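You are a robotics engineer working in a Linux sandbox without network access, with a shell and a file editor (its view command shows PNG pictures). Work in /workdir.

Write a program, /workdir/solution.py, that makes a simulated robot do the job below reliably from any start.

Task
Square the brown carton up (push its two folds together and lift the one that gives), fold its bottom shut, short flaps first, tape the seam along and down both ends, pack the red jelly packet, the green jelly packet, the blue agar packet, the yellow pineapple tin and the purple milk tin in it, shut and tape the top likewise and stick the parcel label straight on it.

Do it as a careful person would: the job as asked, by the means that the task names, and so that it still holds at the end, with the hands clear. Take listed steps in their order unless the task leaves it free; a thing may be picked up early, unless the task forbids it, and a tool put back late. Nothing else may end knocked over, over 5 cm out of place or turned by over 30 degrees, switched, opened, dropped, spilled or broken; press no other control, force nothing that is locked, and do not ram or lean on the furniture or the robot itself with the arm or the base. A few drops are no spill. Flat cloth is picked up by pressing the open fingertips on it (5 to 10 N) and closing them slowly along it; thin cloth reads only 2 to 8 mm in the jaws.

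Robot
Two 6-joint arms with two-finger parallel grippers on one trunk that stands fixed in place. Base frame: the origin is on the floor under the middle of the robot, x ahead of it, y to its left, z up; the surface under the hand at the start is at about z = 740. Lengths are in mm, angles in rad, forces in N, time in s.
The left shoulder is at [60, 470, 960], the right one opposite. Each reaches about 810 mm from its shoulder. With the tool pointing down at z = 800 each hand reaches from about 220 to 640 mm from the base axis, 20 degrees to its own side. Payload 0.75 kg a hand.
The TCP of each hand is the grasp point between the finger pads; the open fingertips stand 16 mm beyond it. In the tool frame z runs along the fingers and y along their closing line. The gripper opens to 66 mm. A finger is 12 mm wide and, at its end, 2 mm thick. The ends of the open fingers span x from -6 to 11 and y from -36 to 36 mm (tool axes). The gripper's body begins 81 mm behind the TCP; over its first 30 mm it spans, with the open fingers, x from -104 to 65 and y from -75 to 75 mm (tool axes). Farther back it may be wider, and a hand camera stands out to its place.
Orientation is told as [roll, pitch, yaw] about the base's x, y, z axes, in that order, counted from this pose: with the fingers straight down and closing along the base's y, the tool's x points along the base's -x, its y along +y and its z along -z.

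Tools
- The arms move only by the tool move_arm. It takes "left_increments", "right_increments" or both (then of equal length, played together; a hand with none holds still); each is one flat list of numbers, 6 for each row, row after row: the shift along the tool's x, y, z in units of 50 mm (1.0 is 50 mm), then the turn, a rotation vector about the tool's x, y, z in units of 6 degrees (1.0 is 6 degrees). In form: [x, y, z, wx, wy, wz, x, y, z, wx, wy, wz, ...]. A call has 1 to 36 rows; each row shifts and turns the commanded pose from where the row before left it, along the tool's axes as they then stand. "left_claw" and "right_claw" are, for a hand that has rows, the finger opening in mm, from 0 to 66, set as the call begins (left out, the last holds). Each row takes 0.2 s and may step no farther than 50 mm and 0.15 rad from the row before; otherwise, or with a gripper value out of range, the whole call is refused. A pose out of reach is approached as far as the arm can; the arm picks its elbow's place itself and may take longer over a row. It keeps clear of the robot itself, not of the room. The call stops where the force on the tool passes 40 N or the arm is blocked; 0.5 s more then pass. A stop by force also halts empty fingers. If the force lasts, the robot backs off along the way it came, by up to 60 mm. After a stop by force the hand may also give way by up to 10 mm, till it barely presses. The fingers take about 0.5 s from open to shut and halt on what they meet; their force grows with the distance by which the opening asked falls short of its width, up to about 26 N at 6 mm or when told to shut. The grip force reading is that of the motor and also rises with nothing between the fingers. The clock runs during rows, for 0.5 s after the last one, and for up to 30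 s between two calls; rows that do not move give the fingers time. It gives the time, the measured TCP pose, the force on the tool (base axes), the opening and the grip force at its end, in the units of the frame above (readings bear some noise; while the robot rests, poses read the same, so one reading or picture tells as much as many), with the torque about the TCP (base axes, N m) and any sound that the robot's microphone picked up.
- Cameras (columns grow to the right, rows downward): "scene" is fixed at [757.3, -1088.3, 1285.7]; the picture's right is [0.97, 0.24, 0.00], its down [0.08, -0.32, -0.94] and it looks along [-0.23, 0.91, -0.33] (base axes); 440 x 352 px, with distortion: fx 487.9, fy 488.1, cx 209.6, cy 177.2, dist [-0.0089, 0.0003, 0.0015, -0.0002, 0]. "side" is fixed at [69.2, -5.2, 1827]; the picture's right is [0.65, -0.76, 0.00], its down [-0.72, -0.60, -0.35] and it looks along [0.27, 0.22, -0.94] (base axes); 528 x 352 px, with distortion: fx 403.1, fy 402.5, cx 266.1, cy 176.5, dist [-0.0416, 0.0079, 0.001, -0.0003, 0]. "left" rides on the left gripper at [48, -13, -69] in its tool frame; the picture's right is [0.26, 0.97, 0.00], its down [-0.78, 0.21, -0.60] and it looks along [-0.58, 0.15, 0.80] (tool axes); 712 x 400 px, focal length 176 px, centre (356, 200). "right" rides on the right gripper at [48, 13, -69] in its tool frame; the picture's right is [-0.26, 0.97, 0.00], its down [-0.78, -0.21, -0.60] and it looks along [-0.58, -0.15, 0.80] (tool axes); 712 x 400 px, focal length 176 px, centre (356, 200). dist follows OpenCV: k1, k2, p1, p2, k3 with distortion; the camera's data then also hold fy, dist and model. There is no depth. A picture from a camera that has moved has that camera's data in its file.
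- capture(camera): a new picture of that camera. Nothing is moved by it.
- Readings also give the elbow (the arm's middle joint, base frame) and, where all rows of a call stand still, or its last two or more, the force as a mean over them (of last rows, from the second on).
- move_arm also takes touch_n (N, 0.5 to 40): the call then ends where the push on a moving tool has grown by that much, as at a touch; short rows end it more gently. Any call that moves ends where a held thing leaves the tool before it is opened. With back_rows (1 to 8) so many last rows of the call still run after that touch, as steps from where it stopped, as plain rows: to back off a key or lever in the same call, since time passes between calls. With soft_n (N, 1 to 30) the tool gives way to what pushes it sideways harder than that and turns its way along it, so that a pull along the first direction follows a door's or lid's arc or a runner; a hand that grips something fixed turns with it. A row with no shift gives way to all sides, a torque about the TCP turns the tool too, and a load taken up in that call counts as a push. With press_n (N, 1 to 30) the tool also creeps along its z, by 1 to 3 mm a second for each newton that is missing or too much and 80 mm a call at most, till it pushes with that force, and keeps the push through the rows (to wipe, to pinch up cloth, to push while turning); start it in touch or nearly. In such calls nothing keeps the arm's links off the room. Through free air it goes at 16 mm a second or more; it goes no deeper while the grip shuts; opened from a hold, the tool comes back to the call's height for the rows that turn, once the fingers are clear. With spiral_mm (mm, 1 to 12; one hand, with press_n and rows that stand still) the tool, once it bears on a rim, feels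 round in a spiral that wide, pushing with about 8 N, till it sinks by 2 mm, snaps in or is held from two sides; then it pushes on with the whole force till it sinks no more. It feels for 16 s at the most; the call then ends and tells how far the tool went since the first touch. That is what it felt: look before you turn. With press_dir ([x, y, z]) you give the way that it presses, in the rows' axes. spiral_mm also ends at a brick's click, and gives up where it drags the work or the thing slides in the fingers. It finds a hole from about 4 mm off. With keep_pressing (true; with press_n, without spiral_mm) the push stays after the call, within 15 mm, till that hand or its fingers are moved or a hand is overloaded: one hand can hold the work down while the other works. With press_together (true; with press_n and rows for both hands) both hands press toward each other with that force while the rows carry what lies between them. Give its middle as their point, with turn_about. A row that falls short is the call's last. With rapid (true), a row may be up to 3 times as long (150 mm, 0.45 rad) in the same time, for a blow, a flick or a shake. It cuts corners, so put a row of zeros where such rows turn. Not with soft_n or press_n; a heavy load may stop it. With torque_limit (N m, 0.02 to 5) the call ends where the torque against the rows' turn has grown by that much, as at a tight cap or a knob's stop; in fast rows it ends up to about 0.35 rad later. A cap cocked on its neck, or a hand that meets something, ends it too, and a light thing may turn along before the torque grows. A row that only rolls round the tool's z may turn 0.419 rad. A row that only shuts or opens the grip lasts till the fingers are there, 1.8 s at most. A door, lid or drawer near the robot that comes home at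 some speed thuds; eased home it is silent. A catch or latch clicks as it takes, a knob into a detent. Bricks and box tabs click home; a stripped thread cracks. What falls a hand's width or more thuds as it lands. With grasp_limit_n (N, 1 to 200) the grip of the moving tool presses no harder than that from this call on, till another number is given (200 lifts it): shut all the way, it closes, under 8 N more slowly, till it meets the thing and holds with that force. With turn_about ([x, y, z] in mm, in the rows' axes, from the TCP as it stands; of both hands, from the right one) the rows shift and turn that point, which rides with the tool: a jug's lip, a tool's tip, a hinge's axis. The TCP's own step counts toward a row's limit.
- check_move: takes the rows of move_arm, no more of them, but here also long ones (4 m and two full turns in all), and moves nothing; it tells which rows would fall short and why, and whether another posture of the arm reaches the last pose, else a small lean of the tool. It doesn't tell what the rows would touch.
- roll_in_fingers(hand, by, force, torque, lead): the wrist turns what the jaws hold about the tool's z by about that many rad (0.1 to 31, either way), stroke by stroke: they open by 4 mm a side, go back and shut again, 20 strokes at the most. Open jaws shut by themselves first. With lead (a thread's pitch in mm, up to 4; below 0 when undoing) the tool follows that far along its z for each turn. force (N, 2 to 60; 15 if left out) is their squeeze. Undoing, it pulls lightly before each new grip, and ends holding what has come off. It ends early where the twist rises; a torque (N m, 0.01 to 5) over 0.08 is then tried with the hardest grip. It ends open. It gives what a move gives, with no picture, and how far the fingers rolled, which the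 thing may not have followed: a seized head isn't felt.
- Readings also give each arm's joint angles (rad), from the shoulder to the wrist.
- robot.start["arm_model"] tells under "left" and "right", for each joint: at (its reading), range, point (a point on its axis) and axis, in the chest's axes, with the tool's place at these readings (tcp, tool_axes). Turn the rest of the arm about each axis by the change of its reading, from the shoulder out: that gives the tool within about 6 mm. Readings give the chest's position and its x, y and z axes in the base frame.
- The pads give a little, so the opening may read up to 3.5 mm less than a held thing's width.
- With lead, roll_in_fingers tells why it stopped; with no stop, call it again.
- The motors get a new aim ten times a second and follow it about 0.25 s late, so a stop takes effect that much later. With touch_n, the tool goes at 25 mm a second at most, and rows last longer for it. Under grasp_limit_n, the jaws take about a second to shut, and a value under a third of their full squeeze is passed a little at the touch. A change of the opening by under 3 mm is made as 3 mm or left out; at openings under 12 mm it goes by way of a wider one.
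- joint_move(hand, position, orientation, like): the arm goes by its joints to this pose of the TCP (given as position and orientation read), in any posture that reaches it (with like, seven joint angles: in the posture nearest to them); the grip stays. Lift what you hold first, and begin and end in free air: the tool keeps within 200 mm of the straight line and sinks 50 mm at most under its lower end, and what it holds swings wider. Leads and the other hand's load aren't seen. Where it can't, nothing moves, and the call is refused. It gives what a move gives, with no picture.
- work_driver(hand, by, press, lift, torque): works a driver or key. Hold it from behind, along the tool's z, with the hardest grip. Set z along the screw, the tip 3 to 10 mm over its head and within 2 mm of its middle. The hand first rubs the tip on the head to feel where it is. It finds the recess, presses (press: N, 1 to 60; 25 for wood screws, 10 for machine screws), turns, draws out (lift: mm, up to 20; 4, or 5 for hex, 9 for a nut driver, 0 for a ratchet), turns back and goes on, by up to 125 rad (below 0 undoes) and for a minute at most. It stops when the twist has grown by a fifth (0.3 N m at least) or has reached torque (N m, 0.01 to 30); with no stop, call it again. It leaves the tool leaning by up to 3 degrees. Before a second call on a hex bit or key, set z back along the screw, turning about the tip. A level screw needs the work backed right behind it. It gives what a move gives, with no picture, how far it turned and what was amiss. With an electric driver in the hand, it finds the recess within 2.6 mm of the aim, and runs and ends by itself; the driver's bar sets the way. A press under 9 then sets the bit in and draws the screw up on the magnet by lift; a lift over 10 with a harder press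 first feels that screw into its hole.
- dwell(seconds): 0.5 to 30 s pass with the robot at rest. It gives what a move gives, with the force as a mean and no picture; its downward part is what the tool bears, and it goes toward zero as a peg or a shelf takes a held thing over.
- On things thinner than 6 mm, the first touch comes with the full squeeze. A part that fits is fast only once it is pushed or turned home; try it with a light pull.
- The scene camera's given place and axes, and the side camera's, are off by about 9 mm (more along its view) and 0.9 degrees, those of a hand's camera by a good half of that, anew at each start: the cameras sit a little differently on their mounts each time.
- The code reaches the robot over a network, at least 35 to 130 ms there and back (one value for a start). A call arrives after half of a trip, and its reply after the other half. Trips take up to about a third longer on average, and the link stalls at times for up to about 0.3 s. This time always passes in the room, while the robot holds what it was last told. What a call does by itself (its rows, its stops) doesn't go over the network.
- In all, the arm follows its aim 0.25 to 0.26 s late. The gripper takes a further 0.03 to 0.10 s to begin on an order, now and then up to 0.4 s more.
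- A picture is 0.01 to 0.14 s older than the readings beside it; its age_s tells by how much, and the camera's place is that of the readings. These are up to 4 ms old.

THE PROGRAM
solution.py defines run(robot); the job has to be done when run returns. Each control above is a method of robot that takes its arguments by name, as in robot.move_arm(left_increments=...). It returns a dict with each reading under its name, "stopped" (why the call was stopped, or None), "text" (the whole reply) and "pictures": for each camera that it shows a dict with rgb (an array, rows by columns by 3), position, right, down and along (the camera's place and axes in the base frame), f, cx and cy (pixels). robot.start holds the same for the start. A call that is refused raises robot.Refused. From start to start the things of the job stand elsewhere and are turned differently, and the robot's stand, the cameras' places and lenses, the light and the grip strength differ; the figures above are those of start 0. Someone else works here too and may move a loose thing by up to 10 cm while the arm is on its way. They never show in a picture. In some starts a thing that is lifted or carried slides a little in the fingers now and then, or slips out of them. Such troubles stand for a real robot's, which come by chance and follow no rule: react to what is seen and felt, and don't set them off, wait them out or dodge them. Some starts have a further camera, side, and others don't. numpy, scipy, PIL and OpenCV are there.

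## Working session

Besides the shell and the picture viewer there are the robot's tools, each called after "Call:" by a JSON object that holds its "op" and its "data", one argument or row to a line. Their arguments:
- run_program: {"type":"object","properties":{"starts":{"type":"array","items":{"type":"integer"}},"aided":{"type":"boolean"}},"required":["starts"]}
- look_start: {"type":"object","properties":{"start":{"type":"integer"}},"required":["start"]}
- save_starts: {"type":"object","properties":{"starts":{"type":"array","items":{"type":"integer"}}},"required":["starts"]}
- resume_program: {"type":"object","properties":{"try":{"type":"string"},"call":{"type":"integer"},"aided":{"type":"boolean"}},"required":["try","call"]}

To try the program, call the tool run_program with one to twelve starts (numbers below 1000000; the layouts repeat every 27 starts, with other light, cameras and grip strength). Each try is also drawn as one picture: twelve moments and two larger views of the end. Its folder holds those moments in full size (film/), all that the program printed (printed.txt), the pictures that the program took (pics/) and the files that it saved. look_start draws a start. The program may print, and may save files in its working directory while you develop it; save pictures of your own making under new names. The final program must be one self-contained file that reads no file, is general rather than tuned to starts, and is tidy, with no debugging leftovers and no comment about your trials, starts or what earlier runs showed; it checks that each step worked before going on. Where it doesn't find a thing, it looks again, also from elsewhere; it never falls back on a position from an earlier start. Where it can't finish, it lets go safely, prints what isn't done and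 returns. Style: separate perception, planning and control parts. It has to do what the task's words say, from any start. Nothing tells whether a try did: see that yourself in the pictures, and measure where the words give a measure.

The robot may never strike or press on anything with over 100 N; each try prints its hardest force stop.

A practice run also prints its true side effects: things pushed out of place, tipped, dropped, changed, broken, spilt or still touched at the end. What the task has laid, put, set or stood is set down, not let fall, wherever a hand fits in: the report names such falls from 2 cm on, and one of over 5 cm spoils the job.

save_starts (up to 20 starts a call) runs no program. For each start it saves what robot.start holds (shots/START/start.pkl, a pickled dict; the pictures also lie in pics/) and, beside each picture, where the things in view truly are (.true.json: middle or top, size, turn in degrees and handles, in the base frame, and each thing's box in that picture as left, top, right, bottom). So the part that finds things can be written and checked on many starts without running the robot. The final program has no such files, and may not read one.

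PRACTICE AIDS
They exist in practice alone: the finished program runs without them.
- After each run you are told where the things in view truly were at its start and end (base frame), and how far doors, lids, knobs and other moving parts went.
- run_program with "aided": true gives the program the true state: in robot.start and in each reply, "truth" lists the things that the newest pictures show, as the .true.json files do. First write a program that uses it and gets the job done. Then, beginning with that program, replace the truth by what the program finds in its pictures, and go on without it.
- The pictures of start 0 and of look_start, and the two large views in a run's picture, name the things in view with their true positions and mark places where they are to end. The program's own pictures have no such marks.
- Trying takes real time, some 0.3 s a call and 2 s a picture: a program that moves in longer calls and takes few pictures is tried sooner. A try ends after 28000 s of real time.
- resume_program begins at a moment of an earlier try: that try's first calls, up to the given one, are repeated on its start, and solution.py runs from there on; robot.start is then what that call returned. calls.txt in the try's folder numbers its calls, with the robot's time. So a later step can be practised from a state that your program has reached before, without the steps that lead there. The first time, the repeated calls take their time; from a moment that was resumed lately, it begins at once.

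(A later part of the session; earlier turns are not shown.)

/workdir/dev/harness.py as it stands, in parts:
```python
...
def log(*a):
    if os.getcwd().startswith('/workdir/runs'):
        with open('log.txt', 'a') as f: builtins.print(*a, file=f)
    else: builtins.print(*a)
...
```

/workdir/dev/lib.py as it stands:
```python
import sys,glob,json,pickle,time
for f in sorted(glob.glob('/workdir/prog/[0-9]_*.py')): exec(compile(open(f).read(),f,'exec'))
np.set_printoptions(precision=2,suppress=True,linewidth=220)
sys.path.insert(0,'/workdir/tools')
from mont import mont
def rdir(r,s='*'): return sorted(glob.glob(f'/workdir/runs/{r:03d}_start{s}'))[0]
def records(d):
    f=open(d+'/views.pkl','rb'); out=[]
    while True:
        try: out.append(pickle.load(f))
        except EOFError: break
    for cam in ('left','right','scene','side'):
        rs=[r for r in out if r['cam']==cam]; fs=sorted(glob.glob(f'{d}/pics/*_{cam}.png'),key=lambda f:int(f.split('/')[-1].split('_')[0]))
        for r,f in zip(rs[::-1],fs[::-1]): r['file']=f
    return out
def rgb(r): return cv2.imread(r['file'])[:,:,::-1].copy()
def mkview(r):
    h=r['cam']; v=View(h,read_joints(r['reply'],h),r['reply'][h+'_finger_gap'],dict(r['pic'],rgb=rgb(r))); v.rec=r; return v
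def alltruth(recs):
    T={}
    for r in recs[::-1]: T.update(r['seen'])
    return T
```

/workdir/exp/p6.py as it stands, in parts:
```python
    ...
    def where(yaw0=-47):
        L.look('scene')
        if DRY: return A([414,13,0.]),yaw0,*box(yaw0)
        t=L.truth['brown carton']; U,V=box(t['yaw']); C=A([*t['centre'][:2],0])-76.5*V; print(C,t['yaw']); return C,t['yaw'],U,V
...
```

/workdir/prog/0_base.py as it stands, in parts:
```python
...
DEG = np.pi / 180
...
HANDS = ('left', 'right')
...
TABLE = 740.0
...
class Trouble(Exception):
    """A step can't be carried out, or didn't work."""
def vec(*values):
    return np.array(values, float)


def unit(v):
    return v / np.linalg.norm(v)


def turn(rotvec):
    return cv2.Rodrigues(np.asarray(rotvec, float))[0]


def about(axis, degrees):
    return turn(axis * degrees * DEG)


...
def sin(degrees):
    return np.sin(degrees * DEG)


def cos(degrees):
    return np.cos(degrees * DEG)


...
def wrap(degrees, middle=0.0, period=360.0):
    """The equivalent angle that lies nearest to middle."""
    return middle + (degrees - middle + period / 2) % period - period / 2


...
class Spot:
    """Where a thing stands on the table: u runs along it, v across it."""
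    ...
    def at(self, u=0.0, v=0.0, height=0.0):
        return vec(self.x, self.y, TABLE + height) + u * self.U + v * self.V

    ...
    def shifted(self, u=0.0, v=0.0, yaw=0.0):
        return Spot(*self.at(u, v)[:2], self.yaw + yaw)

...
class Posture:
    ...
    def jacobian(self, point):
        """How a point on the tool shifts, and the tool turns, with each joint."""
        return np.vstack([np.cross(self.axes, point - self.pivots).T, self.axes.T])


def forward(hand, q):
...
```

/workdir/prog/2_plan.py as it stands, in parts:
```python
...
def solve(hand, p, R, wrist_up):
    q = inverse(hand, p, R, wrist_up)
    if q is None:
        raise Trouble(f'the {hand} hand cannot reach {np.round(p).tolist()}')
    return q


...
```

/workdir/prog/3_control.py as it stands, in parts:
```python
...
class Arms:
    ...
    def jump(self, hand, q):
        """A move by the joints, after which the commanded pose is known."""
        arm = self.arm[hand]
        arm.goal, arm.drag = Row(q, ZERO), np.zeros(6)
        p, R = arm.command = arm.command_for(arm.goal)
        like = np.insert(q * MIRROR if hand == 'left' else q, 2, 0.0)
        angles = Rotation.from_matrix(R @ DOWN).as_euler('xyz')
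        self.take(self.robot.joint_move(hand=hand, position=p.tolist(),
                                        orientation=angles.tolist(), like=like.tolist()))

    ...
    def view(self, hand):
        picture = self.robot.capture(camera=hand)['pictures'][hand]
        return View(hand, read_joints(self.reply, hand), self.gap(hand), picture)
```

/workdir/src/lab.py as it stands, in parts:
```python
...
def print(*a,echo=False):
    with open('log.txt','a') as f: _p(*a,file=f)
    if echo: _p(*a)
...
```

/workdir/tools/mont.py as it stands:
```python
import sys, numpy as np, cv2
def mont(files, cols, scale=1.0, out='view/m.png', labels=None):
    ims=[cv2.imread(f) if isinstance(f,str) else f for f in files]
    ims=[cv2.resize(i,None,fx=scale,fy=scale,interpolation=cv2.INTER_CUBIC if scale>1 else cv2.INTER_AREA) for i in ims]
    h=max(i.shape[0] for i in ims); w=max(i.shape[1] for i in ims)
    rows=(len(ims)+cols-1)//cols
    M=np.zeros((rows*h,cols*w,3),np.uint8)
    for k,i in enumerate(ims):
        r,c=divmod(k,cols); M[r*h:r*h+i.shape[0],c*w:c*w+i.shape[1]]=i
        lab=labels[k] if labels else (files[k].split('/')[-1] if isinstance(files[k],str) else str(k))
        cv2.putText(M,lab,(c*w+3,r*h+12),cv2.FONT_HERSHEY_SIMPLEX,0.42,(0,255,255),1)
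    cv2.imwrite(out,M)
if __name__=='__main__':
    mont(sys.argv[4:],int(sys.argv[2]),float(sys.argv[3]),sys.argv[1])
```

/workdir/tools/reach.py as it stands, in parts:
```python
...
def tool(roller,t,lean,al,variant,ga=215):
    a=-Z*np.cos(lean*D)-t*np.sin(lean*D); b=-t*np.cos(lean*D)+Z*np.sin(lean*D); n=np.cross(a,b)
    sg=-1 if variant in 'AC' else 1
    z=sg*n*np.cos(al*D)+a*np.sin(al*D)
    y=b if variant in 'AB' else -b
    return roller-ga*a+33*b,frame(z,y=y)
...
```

```bash
cd /workdir; cat > prog/1_see.py <<'P'

# ======================================================================================
# Perception
# ======================================================================================

# ---- Cameras -------------------------------------------------------------------------

FINGERS_OPEN = ([(0, 116), (130, 130), (305, 136), (322, 160), (190, 400), (0, 400)],
                [(404, 168), (430, 166), (520, 220), (640, 236), (712, 280), (712, 400), (450, 400)])
FINGERS_ANY = ([(0, 116), (130, 130), (330, 136), (712, 190), (712, 400), (0, 400)],)
CALIBRATION_SPREAD = np.r_[[1.5 * DEG] * 6, [3.5] * 3, [0.35 * DEG] * 3]
VIEW_SPREAD = np.r_[[0.4] * 3, [0.08 * DEG] * 3]


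class Calibration:
    """Per hand: six joint offsets, the camera's shift and turn on its mount, and its tint."""

    def __init__(self):
        self.values = {hand: np.zeros(12) for hand in HANDS}
        self.tint = {hand: np.zeros(2) for hand in HANDS}
        self.light = dict.fromkeys(HANDS, 180.0)

    def joints(self, hand):
        return self.values[hand][:6]


class View:
    """One picture of a hand camera, with the joint readings that go with it."""

    def __init__(self, hand, q, gap, picture, calibration):
        self.hand, self.q, self.calibration = hand, q, calibration
        self.rgb = np.asarray(picture['rgb'], np.float32)
        self.f, self.centre = picture['f'], vec(picture['cx'], picture['cy']) - 0.5
        read = forward(hand, q)
        axes = np.column_stack([picture['right'], picture['down'], picture['along']])
        self.mount_p = read.R.T @ (vec(*picture['position']) - read.p)
        self.mount_R = read.R.T @ Rotation.from_matrix(axes).as_matrix()
        self.free = np.ones(self.rgb.shape[:2], np.uint8)
        for outline in FINGERS_OPEN if gap > 63 else FINGERS_ANY:
            cv2.fillPoly(self.free, [np.array(outline, np.int32)], 0)
        if hand == 'right':
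            self.free = self.free[:, ::-1].copy()
        smooth = cv2.GaussianBlur(self.rgb, (0, 0), 0.8) + 3
        self.bright = smooth.max(2)
        self.chroma = np.log(smooth[..., :2] / smooth[..., 1:])
        self.maps = {}
        self.place()

    def place(self):
        values = self.calibration.values[self.hand]
        self.tool = forward(self.hand, self.q + values[:6])
        self.p = self.tool.p + self.tool.R @ (self.mount_p + values[6:9])
        self.R = self.tool.R @ turn(values[9:]) @ self.mount_R

    def twist_by_calibration(self):
        return np.hstack([self.tool.jacobian(self.p), np.kron(np.eye(2), self.tool.R)])

    def project(self, points):
        """Pixels of points; what lies behind the camera lands far outside the picture."""
        seen = (points - self.p) @ self.R
        depth = seen[..., 2:]
        return np.where(depth > 10, self.centre + self.f * seen[..., :2] / np.maximum(depth, 10), -1e4)

    def rays(self, pixels):
        return np.c_[(pixels - self.centre) / self.f, np.ones(len(pixels))] @ self.R.T

    def shows(self, pixels):
        height, width = self.free.shape
        column, row = np.rint(np.clip(pixels, -1, 9999)).astype(int).T
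        inside = (column > 0) & (row > 0) & (column < width - 1) & (row < height - 1)
        return (inside & (self.free[row * inside, column * inside] > 0)).T

    def colour(self, kind):
        """For each pixel, from 0 to 1, how much it looks like this kind of surface."""
        if kind not in self.maps:
            a, b = np.moveaxis(self.chroma - self.calibration.tint[self.hand].astype(np.float32), 2, 0)
            self.maps[kind] = COLOURS[kind](a, b, self.bright / self.calibration.light[self.hand])
        return self.maps[kind]

    def sample(self, image, pixels):
        return map_coordinates(image, [pixels[..., 1], pixels[..., 0]], order=1, mode='nearest')

    def colour_at(self, kind, points):
        """The colour's values at points, and which of them are in view."""
        pixels = self.project(points)
        return self.sample(self.colour(kind), pixels), self.shows(pixels)


# ---- Colours: a = log(red / green) and b = log(green / blue), both less the table's ----

def ramp(value, zero, one):
    return np.clip((value - zero) / (one - zero), 0, 1)


def brownness(a, b, light, most):
    along, off = (0.135 * a + 0.2 * b) / 0.0582, np.abs(0.2 * a - 0.135 * b) / 0.241
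    return (ramp(along, 0.15, 0.8) * ramp(along, most + 0.5, most) * ramp(light, 0.1, 0.16)
            * ramp(off - 0.05 * along, 0.08, 0.04))


COLOURS = {
    'card': lambda a, b, light: brownness(a, b, light, 1.7),
    'taped card': lambda a, b, light: brownness(a, b, light, 6.0),
    'robot': lambda a, b, light: ramp(light, 0.45, 0.35) * ramp(a + b, 0.2, 0.05),
}


def measure_tint(views):
    """The table's colour and brightness as these views of one camera show it."""
    points = np.array([(x, y, TABLE) for x in range(320, 680, 12) for y in range(-500, 500, 12)], float)
    found = []
    for view in views:
        pixels = view.project(points)
        column, row = pixels[view.shows(pixels)].astype(int).T
        found.append(np.c_[view.chroma[row, column], view.bright[row, column]])
    found = np.concatenate(found)
    found = found[found[:, 2] > 0.6 * np.percentile(found[:, 2], 70)]
    warmth = found[:, 0] + found[:, 1]
    table = found[np.abs(warmth - np.percentile(warmth, 35)) < 0.1]
    return np.median(table[:, :2], axis=0), float(np.median(table[:, 2]))


# ---- Shapes: a model is a list of (prism, axes, place) ---------------------------------

class Prism:
    """A convex outline, counter-clockwise in x and y, drawn out along z."""

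    def __init__(self, outline, low, high, spacing):
        outline = np.array(outline, float)
        n = len(outline)
        sides = np.roll(outline, -1, 0) - outline
        outward = np.c_[sides[:, 1], -sides[:, 0], np.zeros(n)] / np.linalg.norm(sides, axis=1)[:, None]
        self.normals = np.vstack([outward, -Z, Z])
        self.offsets = np.r_[(outward[:, :2] * outline).sum(1), -low, high]
        points, directions, faces = [], [], []
        for i in range(n):
            a, b = outline[i], outline[(i + 1) % n]
            for start, end, pair in ((vec(*a, low), vec(*b, low), (i, n)),
                                     (vec(*a, high), vec(*b, high), (i, n + 1)),
                                     (vec(*a, low), vec(*a, high), (i, (i - 1) % n))):
                count = int(round(np.linalg.norm(end - start) / spacing))
                points += [start + (end - start) * (k + 0.5) / count for k in range(count)]
                directions += [unit(end - start)] * count
                faces += [pair] * count
        self.points, self.directions, self.faces = map(np.array, (points, directions, faces))

    def rim(self, eye):
        """Which edge points lie on the outline as seen from eye."""
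        facing = self.normals @ eye > self.offsets
        return facing[self.faces[:, 0]] != facing[self.faces[:, 1]]

    def depth(self, eye, rays):
        """How far along each ray it is met; infinite where it isn't."""
        slope = rays @ self.normals.T
        reach = (self.offsets - self.normals @ eye) / np.where(np.abs(slope) < 1e-9, 1e-9, slope)
        enter = np.where(slope < 0, reach, 0).max(1)
        return np.where(enter < np.where(slope >= 0, reach, np.inf).min(1), enter, np.inf)


def block(xs, ys, zs, spacing=6.0):
    return Prism([(xs[0], ys[0]), (xs[1], ys[0]), (xs[1], ys[1]), (xs[0], ys[1])], *zs, spacing)


def drum(radius, zs, x=0.0, y=0.0):
    return Prism([(x + radius * cos(a), y + radius * sin(a)) for a in range(0, 360, 10)], *zs,
                 radius * 10 * DEG)


def depth_of(model, eye, rays):
    return np.min([shape.depth((eye - p) @ R, rays @ R) for shape, R, p in model], axis=0)


# The carton: inner length and width, board, flap length, and the hinges' heights over its middle.
LENGTH, WIDTH, BOARD, FLAP = 210.0, 150.0, 3.5, 75.5
LONG_HINGE, SHORT_HINGE = 45.5, 42.0
HALF_LENGTH, HALF_WIDTH = LENGTH / 2 + BOARD, WIDTH / 2 + BOARD
STANDING, SITTING = LONG_HINGE + FLAP, LONG_HINGE + BOARD / 2
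WALLS = [block((0, side), (-BOARD, 0), (-hinge, hinge))
         for side, hinge in ((LENGTH, LONG_HINGE), (WIDTH, SHORT_HINGE))]
FLAPS = [block((4, side - 4), (-BOARD / 2, BOARD / 2), (0, FLAP)) for side in (LENGTH, WIDTH)]


def carton(spot, middle, shear=90.0, flaps=(0, 0, 0, 0)):
    """The carton with its middle so high over the table, or lying on a long wall (None).

    flaps are the upper ones' angles, inward from upright: near, right, far and left.
    """
    across = WIDTH * vec(cos(shear), sin(shear), 0)
    corners = [-X * LENGTH / 2, X * LENGTH / 2, X * LENGTH / 2 + across, -X * LENGTH / 2 + across]
    if middle is None:
        R, p = about(Z, spot.yaw) @ about(X, 90), spot.at(height=BOARD)
    else:
        R = about(Z, spot.yaw)
        p = spot.at(height=middle) - R @ across / 2
    model = []
    for i, (corner, way) in enumerate(zip(corners, (0, shear, 180, 180 + shear))):
        wall, hinge = R @ about(Z, way), (LONG_HINGE, SHORT_HINGE)[i % 2]
        start = p + R @ corner
        model.append((WALLS[i % 2], wall, start))
        model.append((FLAPS[i % 2], wall @ about(X, -flaps[i]), start + wall @ vec(0, -BOARD / 2, hinge)))
        model.append((FLAPS[i % 2], wall @ about(X, -90 if middle == SITTING else 180),
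                      start + wall @ vec(0, -BOARD / 2, -hinge)))
    return model


# ---- Fitting a model's outline to pictures ---------------------------------------------

@dataclass
class Outline:
    """Points on a model's outline in one view."""
    part: np.ndarray
    local: np.ndarray
    pixels: np.ndarray
    outward: np.ndarray

    def points(self, model):
        R, p = (np.array([piece[i] for piece in model]) for i in (1, 2))
        return np.einsum('nij,nj->ni', R[self.part], self.local) + p[self.part]


def outline_of(view, model, others=()):
    """The outline of a model against what lies behind it, less what others hide."""
    rims = [shape.rim((view.p - p) @ R) for shape, R, p in model]
    part = np.concatenate([np.full(rim.sum(), i) for i, rim in enumerate(rims)])
    local = np.concatenate([shape.points[rim] for (shape, _, _), rim in zip(model, rims)])
    along = np.concatenate([shape.directions[rim] @ R.T for (shape, R, _), rim in zip(model, rims)])
    points = Outline(part, local, None, None).points(model)
    pixels = view.project(points)
    tangent = view.project(points + along) - pixels
    size = np.linalg.norm(tangent, axis=1)
    keep = np.flatnonzero(view.shows(pixels) & (size > 0.1) & (size < 30))
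    normal = tangent[keep, ::-1] * (1, -1) / size[keep, None]
    ahead, behind = (depth_of(model, view.p, view.rays(pixels[keep] + k * normal)) < np.inf
                     for k in (0.7, -0.7))
    normal[ahead] *= -1
    good = (ahead != behind) & (depth_of(model, view.p, view.rays(pixels[keep] + 3 * normal)) == np.inf)
    if others:
        good &= depth_of(others, view.p, points[keep] - view.p) > 0.98
    keep = keep[good]
    return Outline(part[keep], local[keep], pixels[keep], normal[good])


def find_edges(view, outline, kind, reach):
    """How far outward of each outline point the colour ends, and how clearly (0 to 1)."""
    offsets = np.arange(-reach - 3, reach + 4)
    line = outline.pixels[:, None] + offsets[:, None] * outline.outward[:, None]
    inside = view.sample(view.colour(kind), line)
    barred = ~view.shows(line)
    if kind != 'label':
        barred |= view.sample(view.colour('robot'), line) > 0.5
    score = (inside[:, :-6] + inside[:, 1:-5] - inside[:, 5:-1] - inside[:, 6:]) / 2
    score += 0.3 * (inside[:, 2:-4] - inside[:, 4:-2])
    score[barred[:, :-6] | barred[:, 6:]] = 0
    best = (score * (1 - 0.4 * np.abs(offsets[3:-3]) / reach)).argmax(1)
    rows = np.arange(len(best))
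    near = line[rows[:, None], best[:, None] + np.arange(7)]
    colours = np.stack([view.sample(view.rgb[..., c], near) for c in range(3)], axis=-1)
    colours = np.concatenate([colours, np.full((len(best), 7, 1), 14.0)], axis=-1)
    pure = colours[:, [0, 6]]
    mix = np.linalg.solve(pure @ pure.transpose(0, 2, 1) + 1e-3 * np.eye(2), pure @ colours.transpose(0, 2, 1))
    share = np.clip(mix[:, 0] / np.maximum(mix.sum(1), 0.05), 0, 1)
    shift = offsets[3:-3][best] - 2.5 + share[:, 1:6].sum(1)
    hidden = barred[:, reach:reach + 7].any(1)
    return shift, ramp(score[rows, best], 0.3, 0.8), hidden


def pixel_gradient(view, points, direction):
    """How the pixel of each point moves along its direction as the point moves."""
    seen = (points - view.p) @ view.R
    depth = seen[:, 2:]
    return (view.f * np.c_[direction, -(direction * seen[:, :2]).sum(1) / depth[:, 0]] / depth) @ view.R.T


@dataclass
class Fit:
    values: np.ndarray
    spread: np.ndarray
    match: float
    count: int

    @property
    def spot(self):
        return Spot(*self.values[:3])


def fit(views, build, start, spread, kind, reaches=(8, 5, 3, 3), others=(), calibration=None):
    """Move the values of build(values) till its outline lies on the colour's edges.

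    With a calibration, that is fitted too. match is the share of the outline that is found.
    """
    start, n = np.array(start, float), len(start)
    values = start.copy()
    prior = np.r_[spread, CALIBRATION_SPREAD, CALIBRATION_SPREAD] if calibration else np.array(spread, float)
    for reach in reaches:
        model = build(values)
        nudged = [build(values + 0.05 * e) for e in np.eye(n)]
        systems, seen = [], 0
        for view in views:
            outline = outline_of(view, model, others)
            if len(outline.part) < 3:
                continue
            shift, clear, hidden = find_edges(view, outline, kind, reach)
            seen += (~hidden | (clear > 0)).sum()
            points = outline.points(model)
            gradient = pixel_gradient(view, points, outline.outward)
            by_camera = -np.c_[gradient, np.cross(points - view.p, gradient)]
            J = np.zeros((len(points), len(prior)))
            for i, other in enumerate(nudged):
                J[:, i] = (gradient * (outline.points(other) - points)).sum(1) / 0.05
            if calibration:
                first = n + 12 * HANDS.index(view.hand)
                J[:, first:first + 12] = by_camera @ view.twist_by_calibration()
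            systems.append((J * prior, by_camera * VIEW_SPREAD, shift, clear))
        gone = np.r_[values - start, *calibration.values.values()] if calibration else values - start
        change, covariance, errors = solve_robustly(systems, gone / prior, max(0.6, reach / 5))
        change *= prior
        values += change[:n]
        if calibration:
            for i, hand in enumerate(HANDS):
                calibration.values[hand] += change[n + 12 * i:n + 12 * i + 12]
            for view in views:
                view.place()
    found = int((errors < 1.5).sum())
    return Fit(values, (np.sqrt(np.diag(covariance)) * prior)[:n], found / max(seen, 1), found)


def solve_robustly(systems, gone, scale):
    """Least squares that lets strays go and lets each camera lie a little off its place."""
    errors = [np.zeros(len(system[2])) for system in systems]
    for width in (8 * scale, 3 * scale, 1.5 * scale, scale, scale):
        H, g, kept = np.eye(len(gone)), -gone, []
        for (J, C, shift, clear), error in zip(systems, errors):
            weight = clear / (1 + (error / width) ** 2) ** 2 / (1.3 * scale) ** 2
            Jw, Cw = J.T * weight, C.T * weight
            own = np.linalg.solve(Cw @ C + np.eye(6), Cw)
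            H = H + Jw @ J - Jw @ C @ (own @ J)
            g = g + Jw @ shift - Jw @ C @ (own @ shift)
            kept.append(own)
        change = np.linalg.solve(H, g)
        errors = [left - C @ (own @ left) for (J, C, shift, _), own in zip(systems, kept)
                  for left in [shift - J @ change]]
    errors = [np.where(system[3] > 0, np.abs(error), 99) for system, error in zip(systems, errors)]
    return change, np.linalg.inv(H), np.concatenate(errors + [[]])


def plan_of(views, kind, height, cell=4.0):
    """The colour as the views show it on a level plane: (points, mean value, number of views)."""
    xs, ys = np.arange(200, 760, cell), np.arange(-720, 720, cell)
    points = np.stack([*np.meshgrid(xs, ys, indexing='ij'), np.full((len(xs), len(ys)), TABLE + height)], -1)
    total, count = np.zeros((2, len(xs), len(ys)))
    for view in views:
        value, shown = view.colour_at(kind, points)
        total += value * shown
        count += shown
    return points, total / np.maximum(count, 1), count


def patches(views, kind, height, least=0.5, cell=4.0):
    """The patches of a colour on a level plane, largest first, as arrays of x and y."""
    points, value, _ = plan_of(views, kind, height, cell)
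    count, labels = cv2.connectedComponents((value > least).astype(np.uint8))
    return sorted((points[labels == i][:, :2] for i in range(1, count)), key=len, reverse=True)


def long_axis(patch):
    """The middle and the long side's heading of the smallest rectangle around a patch."""
    (x, y), (width, height), angle = cv2.minAreaRect(patch.astype(np.float32))
    return Spot(x, y, angle if width > height else angle + 90)


def calibrate(views, calibration):
    """Fit the arms' and the cameras' errors, and the flat carton's place, to the survey."""
    for hand in HANDS:
        calibration.tint[hand], calibration.light[hand] = measure_tint([v for v in views if v.hand == hand])
    brown = patches(views, 'card', 10, least=0.4)
    if not brown:
        raise Trouble('the carton is not in sight')
    spot = long_axis(brown[0])
    spot = replace(spot, yaw=wrap(spot.yaw, -90, 180)).shifted(u=-WIDTH / 2)
    return fit(views, lambda v: carton(Spot(*v), None, 2.0), (spot.x, spot.y, spot.yaw), (30, 30, 10),
               'card', (30, 24, 16, 10, 6, 4, 3, 3), calibration=calibration)

P
sed -i 's/self.gap(hand), picture)/self.gap(hand), picture, self.arm[hand].calibration)/' prog/3_control.py
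sed -i "s/^def mkview(r):/def mkview(r,cal):/; s/dict(r\['pic'\],rgb=rgb(r)))/dict(r['pic'],rgb=rgb(r)),cal)/" dev/lib.py
cat >> dev/lib.py <<'P'
def draw(view,model,kind=None,others=(),k=2,reach=3,crop=None):
    im=cv2.resize(view.rgb[:,:,::-1].astype(np.uint8),None,fx=k,fy=k,interpolation=cv2.INTER_CUBIC)
    o=outline_of(view,model,others)
    cl=find_edges(view,o,kind,reach) if kind and len(o.part) else None
    for i,u in enumerate(o.pixels):
        c=(255,0,0) if cl is None or cl[2][i] else (0,255,0) if cl[1][i]>0 and abs(cl[0][i])<1.5 else (0,0,255)
        cv2.circle(im,tuple(np.rint((u+.5)*k*16-8).astype(int).tolist()),14,c,-1,cv2.LINE_AA,4)
    return im[:250*k] if crop is None else im[crop[1]*k:crop[3]*k,crop[0]*k:crop[2]*k]
SETS=[(74,7)]+[(75,s) for s in (42,56,64,72,48,79)]
P
cat > /tmp/t1.py <<'P'
exec(open('/workdir/dev/lib.py').read())
for run,s in SETS:
    R=records(rdir(run,s)); T=alltruth(R); cal=Calibration(); t0=time.time()
    V=[mkview(r,cal) for r in R if r['tag']=='survey']; f=calibrate(V,cal); t=T['brown carton']
    print(s,f.values,t['centre'][:2],t['yaw'],'match %.2f'%f.match,f.count,f.spread,'%.1fs'%(time.time()-t0))
    for h in HANDS: print('   ',cal.values[h]/np.r_[[DEG]*6,1,1,1,[DEG]*3],cal.tint[h],cal.light[h])
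    pickle.dump(cal.__dict__,open(f'/tmp/cal{s}.pkl','wb'))
    if s==int(sys.argv[1]): mont([draw(v,carton(f.spot,None,2.),'card',k=1) for v in V[2:20:2]+V[3:20:2][:7]][:12],2,1,'/workdir/view/a.png',['']*12)
P
python3 /tmp/t1.py 56
```

```text
7 [442.02 -11.53 -95.74] [440.0, -13.0] -96.0 match 0.98 3510 [0.42 0.48 0.06] 2.5s
    [ 0.45  0.34 -0.26 -0.76  0.17 -0.3   1.57 -3.68 -0.91 -0.54 -0.52  0.01] [0.14 0.22] 187.87655639648438
    [ 0.41  0.1   0.18 -0.33 -1.52 -1.19 -4.11  1.54 -0.86 -0.16 -0.38 -0.08] [0.11 0.19] 189.6516876220703
42 [ 446.71  188.65 -123.78] [445.0, 183.0] -124.0 match 0.97 3195 [0.49 0.53 0.06] 2.7s
    [  1.04  -0.04   0.27  -1.3   -0.11  -0.07   1.61 -10.96   0.1   -0.2    0.16   0.08] [0.09 0.18] 160.86196899414062
    [ 0.26  0.1  -0.21  1.36 -1.93 -0.97  4.64 -1.21 -6.46 -0.66  0.03 -0.03] [0.11 0.21] 158.5950164794922
56 [466.48 117.57 -72.51] [465.0, 117.0] -72.0 match 0.94 3382 [0.44 0.51 0.06] 2.4s
    [-0.58  0.53 -0.57  1.2   0.21 -1.93 -4.69 -0.31  3.59 -0.16 -0.13 -0.09] [0.12 0.26] 191.55401611328125
    [-0.67  0.11 -0.09  2.47 -0.06  1.66  1.26  1.67  2.11 -0.2   0.24  0.08] [0.12 0.24] 199.40386962890625
64 [520.66 -23.1  -86.73] [519.0, -29.0] -87.0 match 0.97 3432 [0.44 0.54 0.06] 2.2s
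    [ 1.03  0.5  -0.42 -1.04  1.14  2.7   5.31 -2.57 -0.51  0.09 -0.21  0.15] [0.18 0.28] 190.03895568847656
    [-0.45  0.37 -0.62  3.54 -1.17 -1.03 -2.54 -1.38  6.94 -0.13 -0.1  -0.04] [0.15 0.29] 204.45127868652344
72 [ 498.22  185.31 -111.18] [497.0, 183.0] -111.0 match 0.94 3303 [0.45 0.51 0.06] 2.2s
    [-0.72  0.59 -0.69  2.43  0.65  2.2   2.53 -4.05  2.77 -0.07  0.15  0.15] [0.13 0.27] 232.3312530517578
    [-0.34  0.07 -0.11  1.96 -0.82  2.7  -7.23 -1.12 13.36 -0.36 -0.01  0.14] [0.12 0.23] 218.27798461914062
48 [ 440.65   30.67 -117.82] [444.0, 28.0] -118.0 match 0.94 3227 [0.43 0.5  0.06] 2.5s
    [ 0.82  0.25 -0.09 -1.2   2.04 -3.03 -2.02 -0.69 -1.61 -0.32 -0.46 -0.15] [0.14 0.25] 161.5151824951172
    [ 0.31  0.21  0.09  0.04 -0.21  4.94 -1.22 -2.29 -6.59  0.01  0.37  0.29] [0.12 0.24] 151.7822723388672
79 [471.98 -36.84 -85.44] [473.0, -40.0] -86.0 match 0.95 3301 [0.43 0.49 0.06] 2.4s
    [ 0.37  0.6  -0.49  0.07  2.12  0.01 -2.07  1.57  3.19  0.01  0.32 -0.  ] [0.14 0.29] 161.86929321289062
    [ 0.2   0.37 -0.39  0.87 -0.09  2.13  2.7   2.82 -7.6   0.21 -0.45  0.1 ] [0.15 0.33] 158.7622528076172
```

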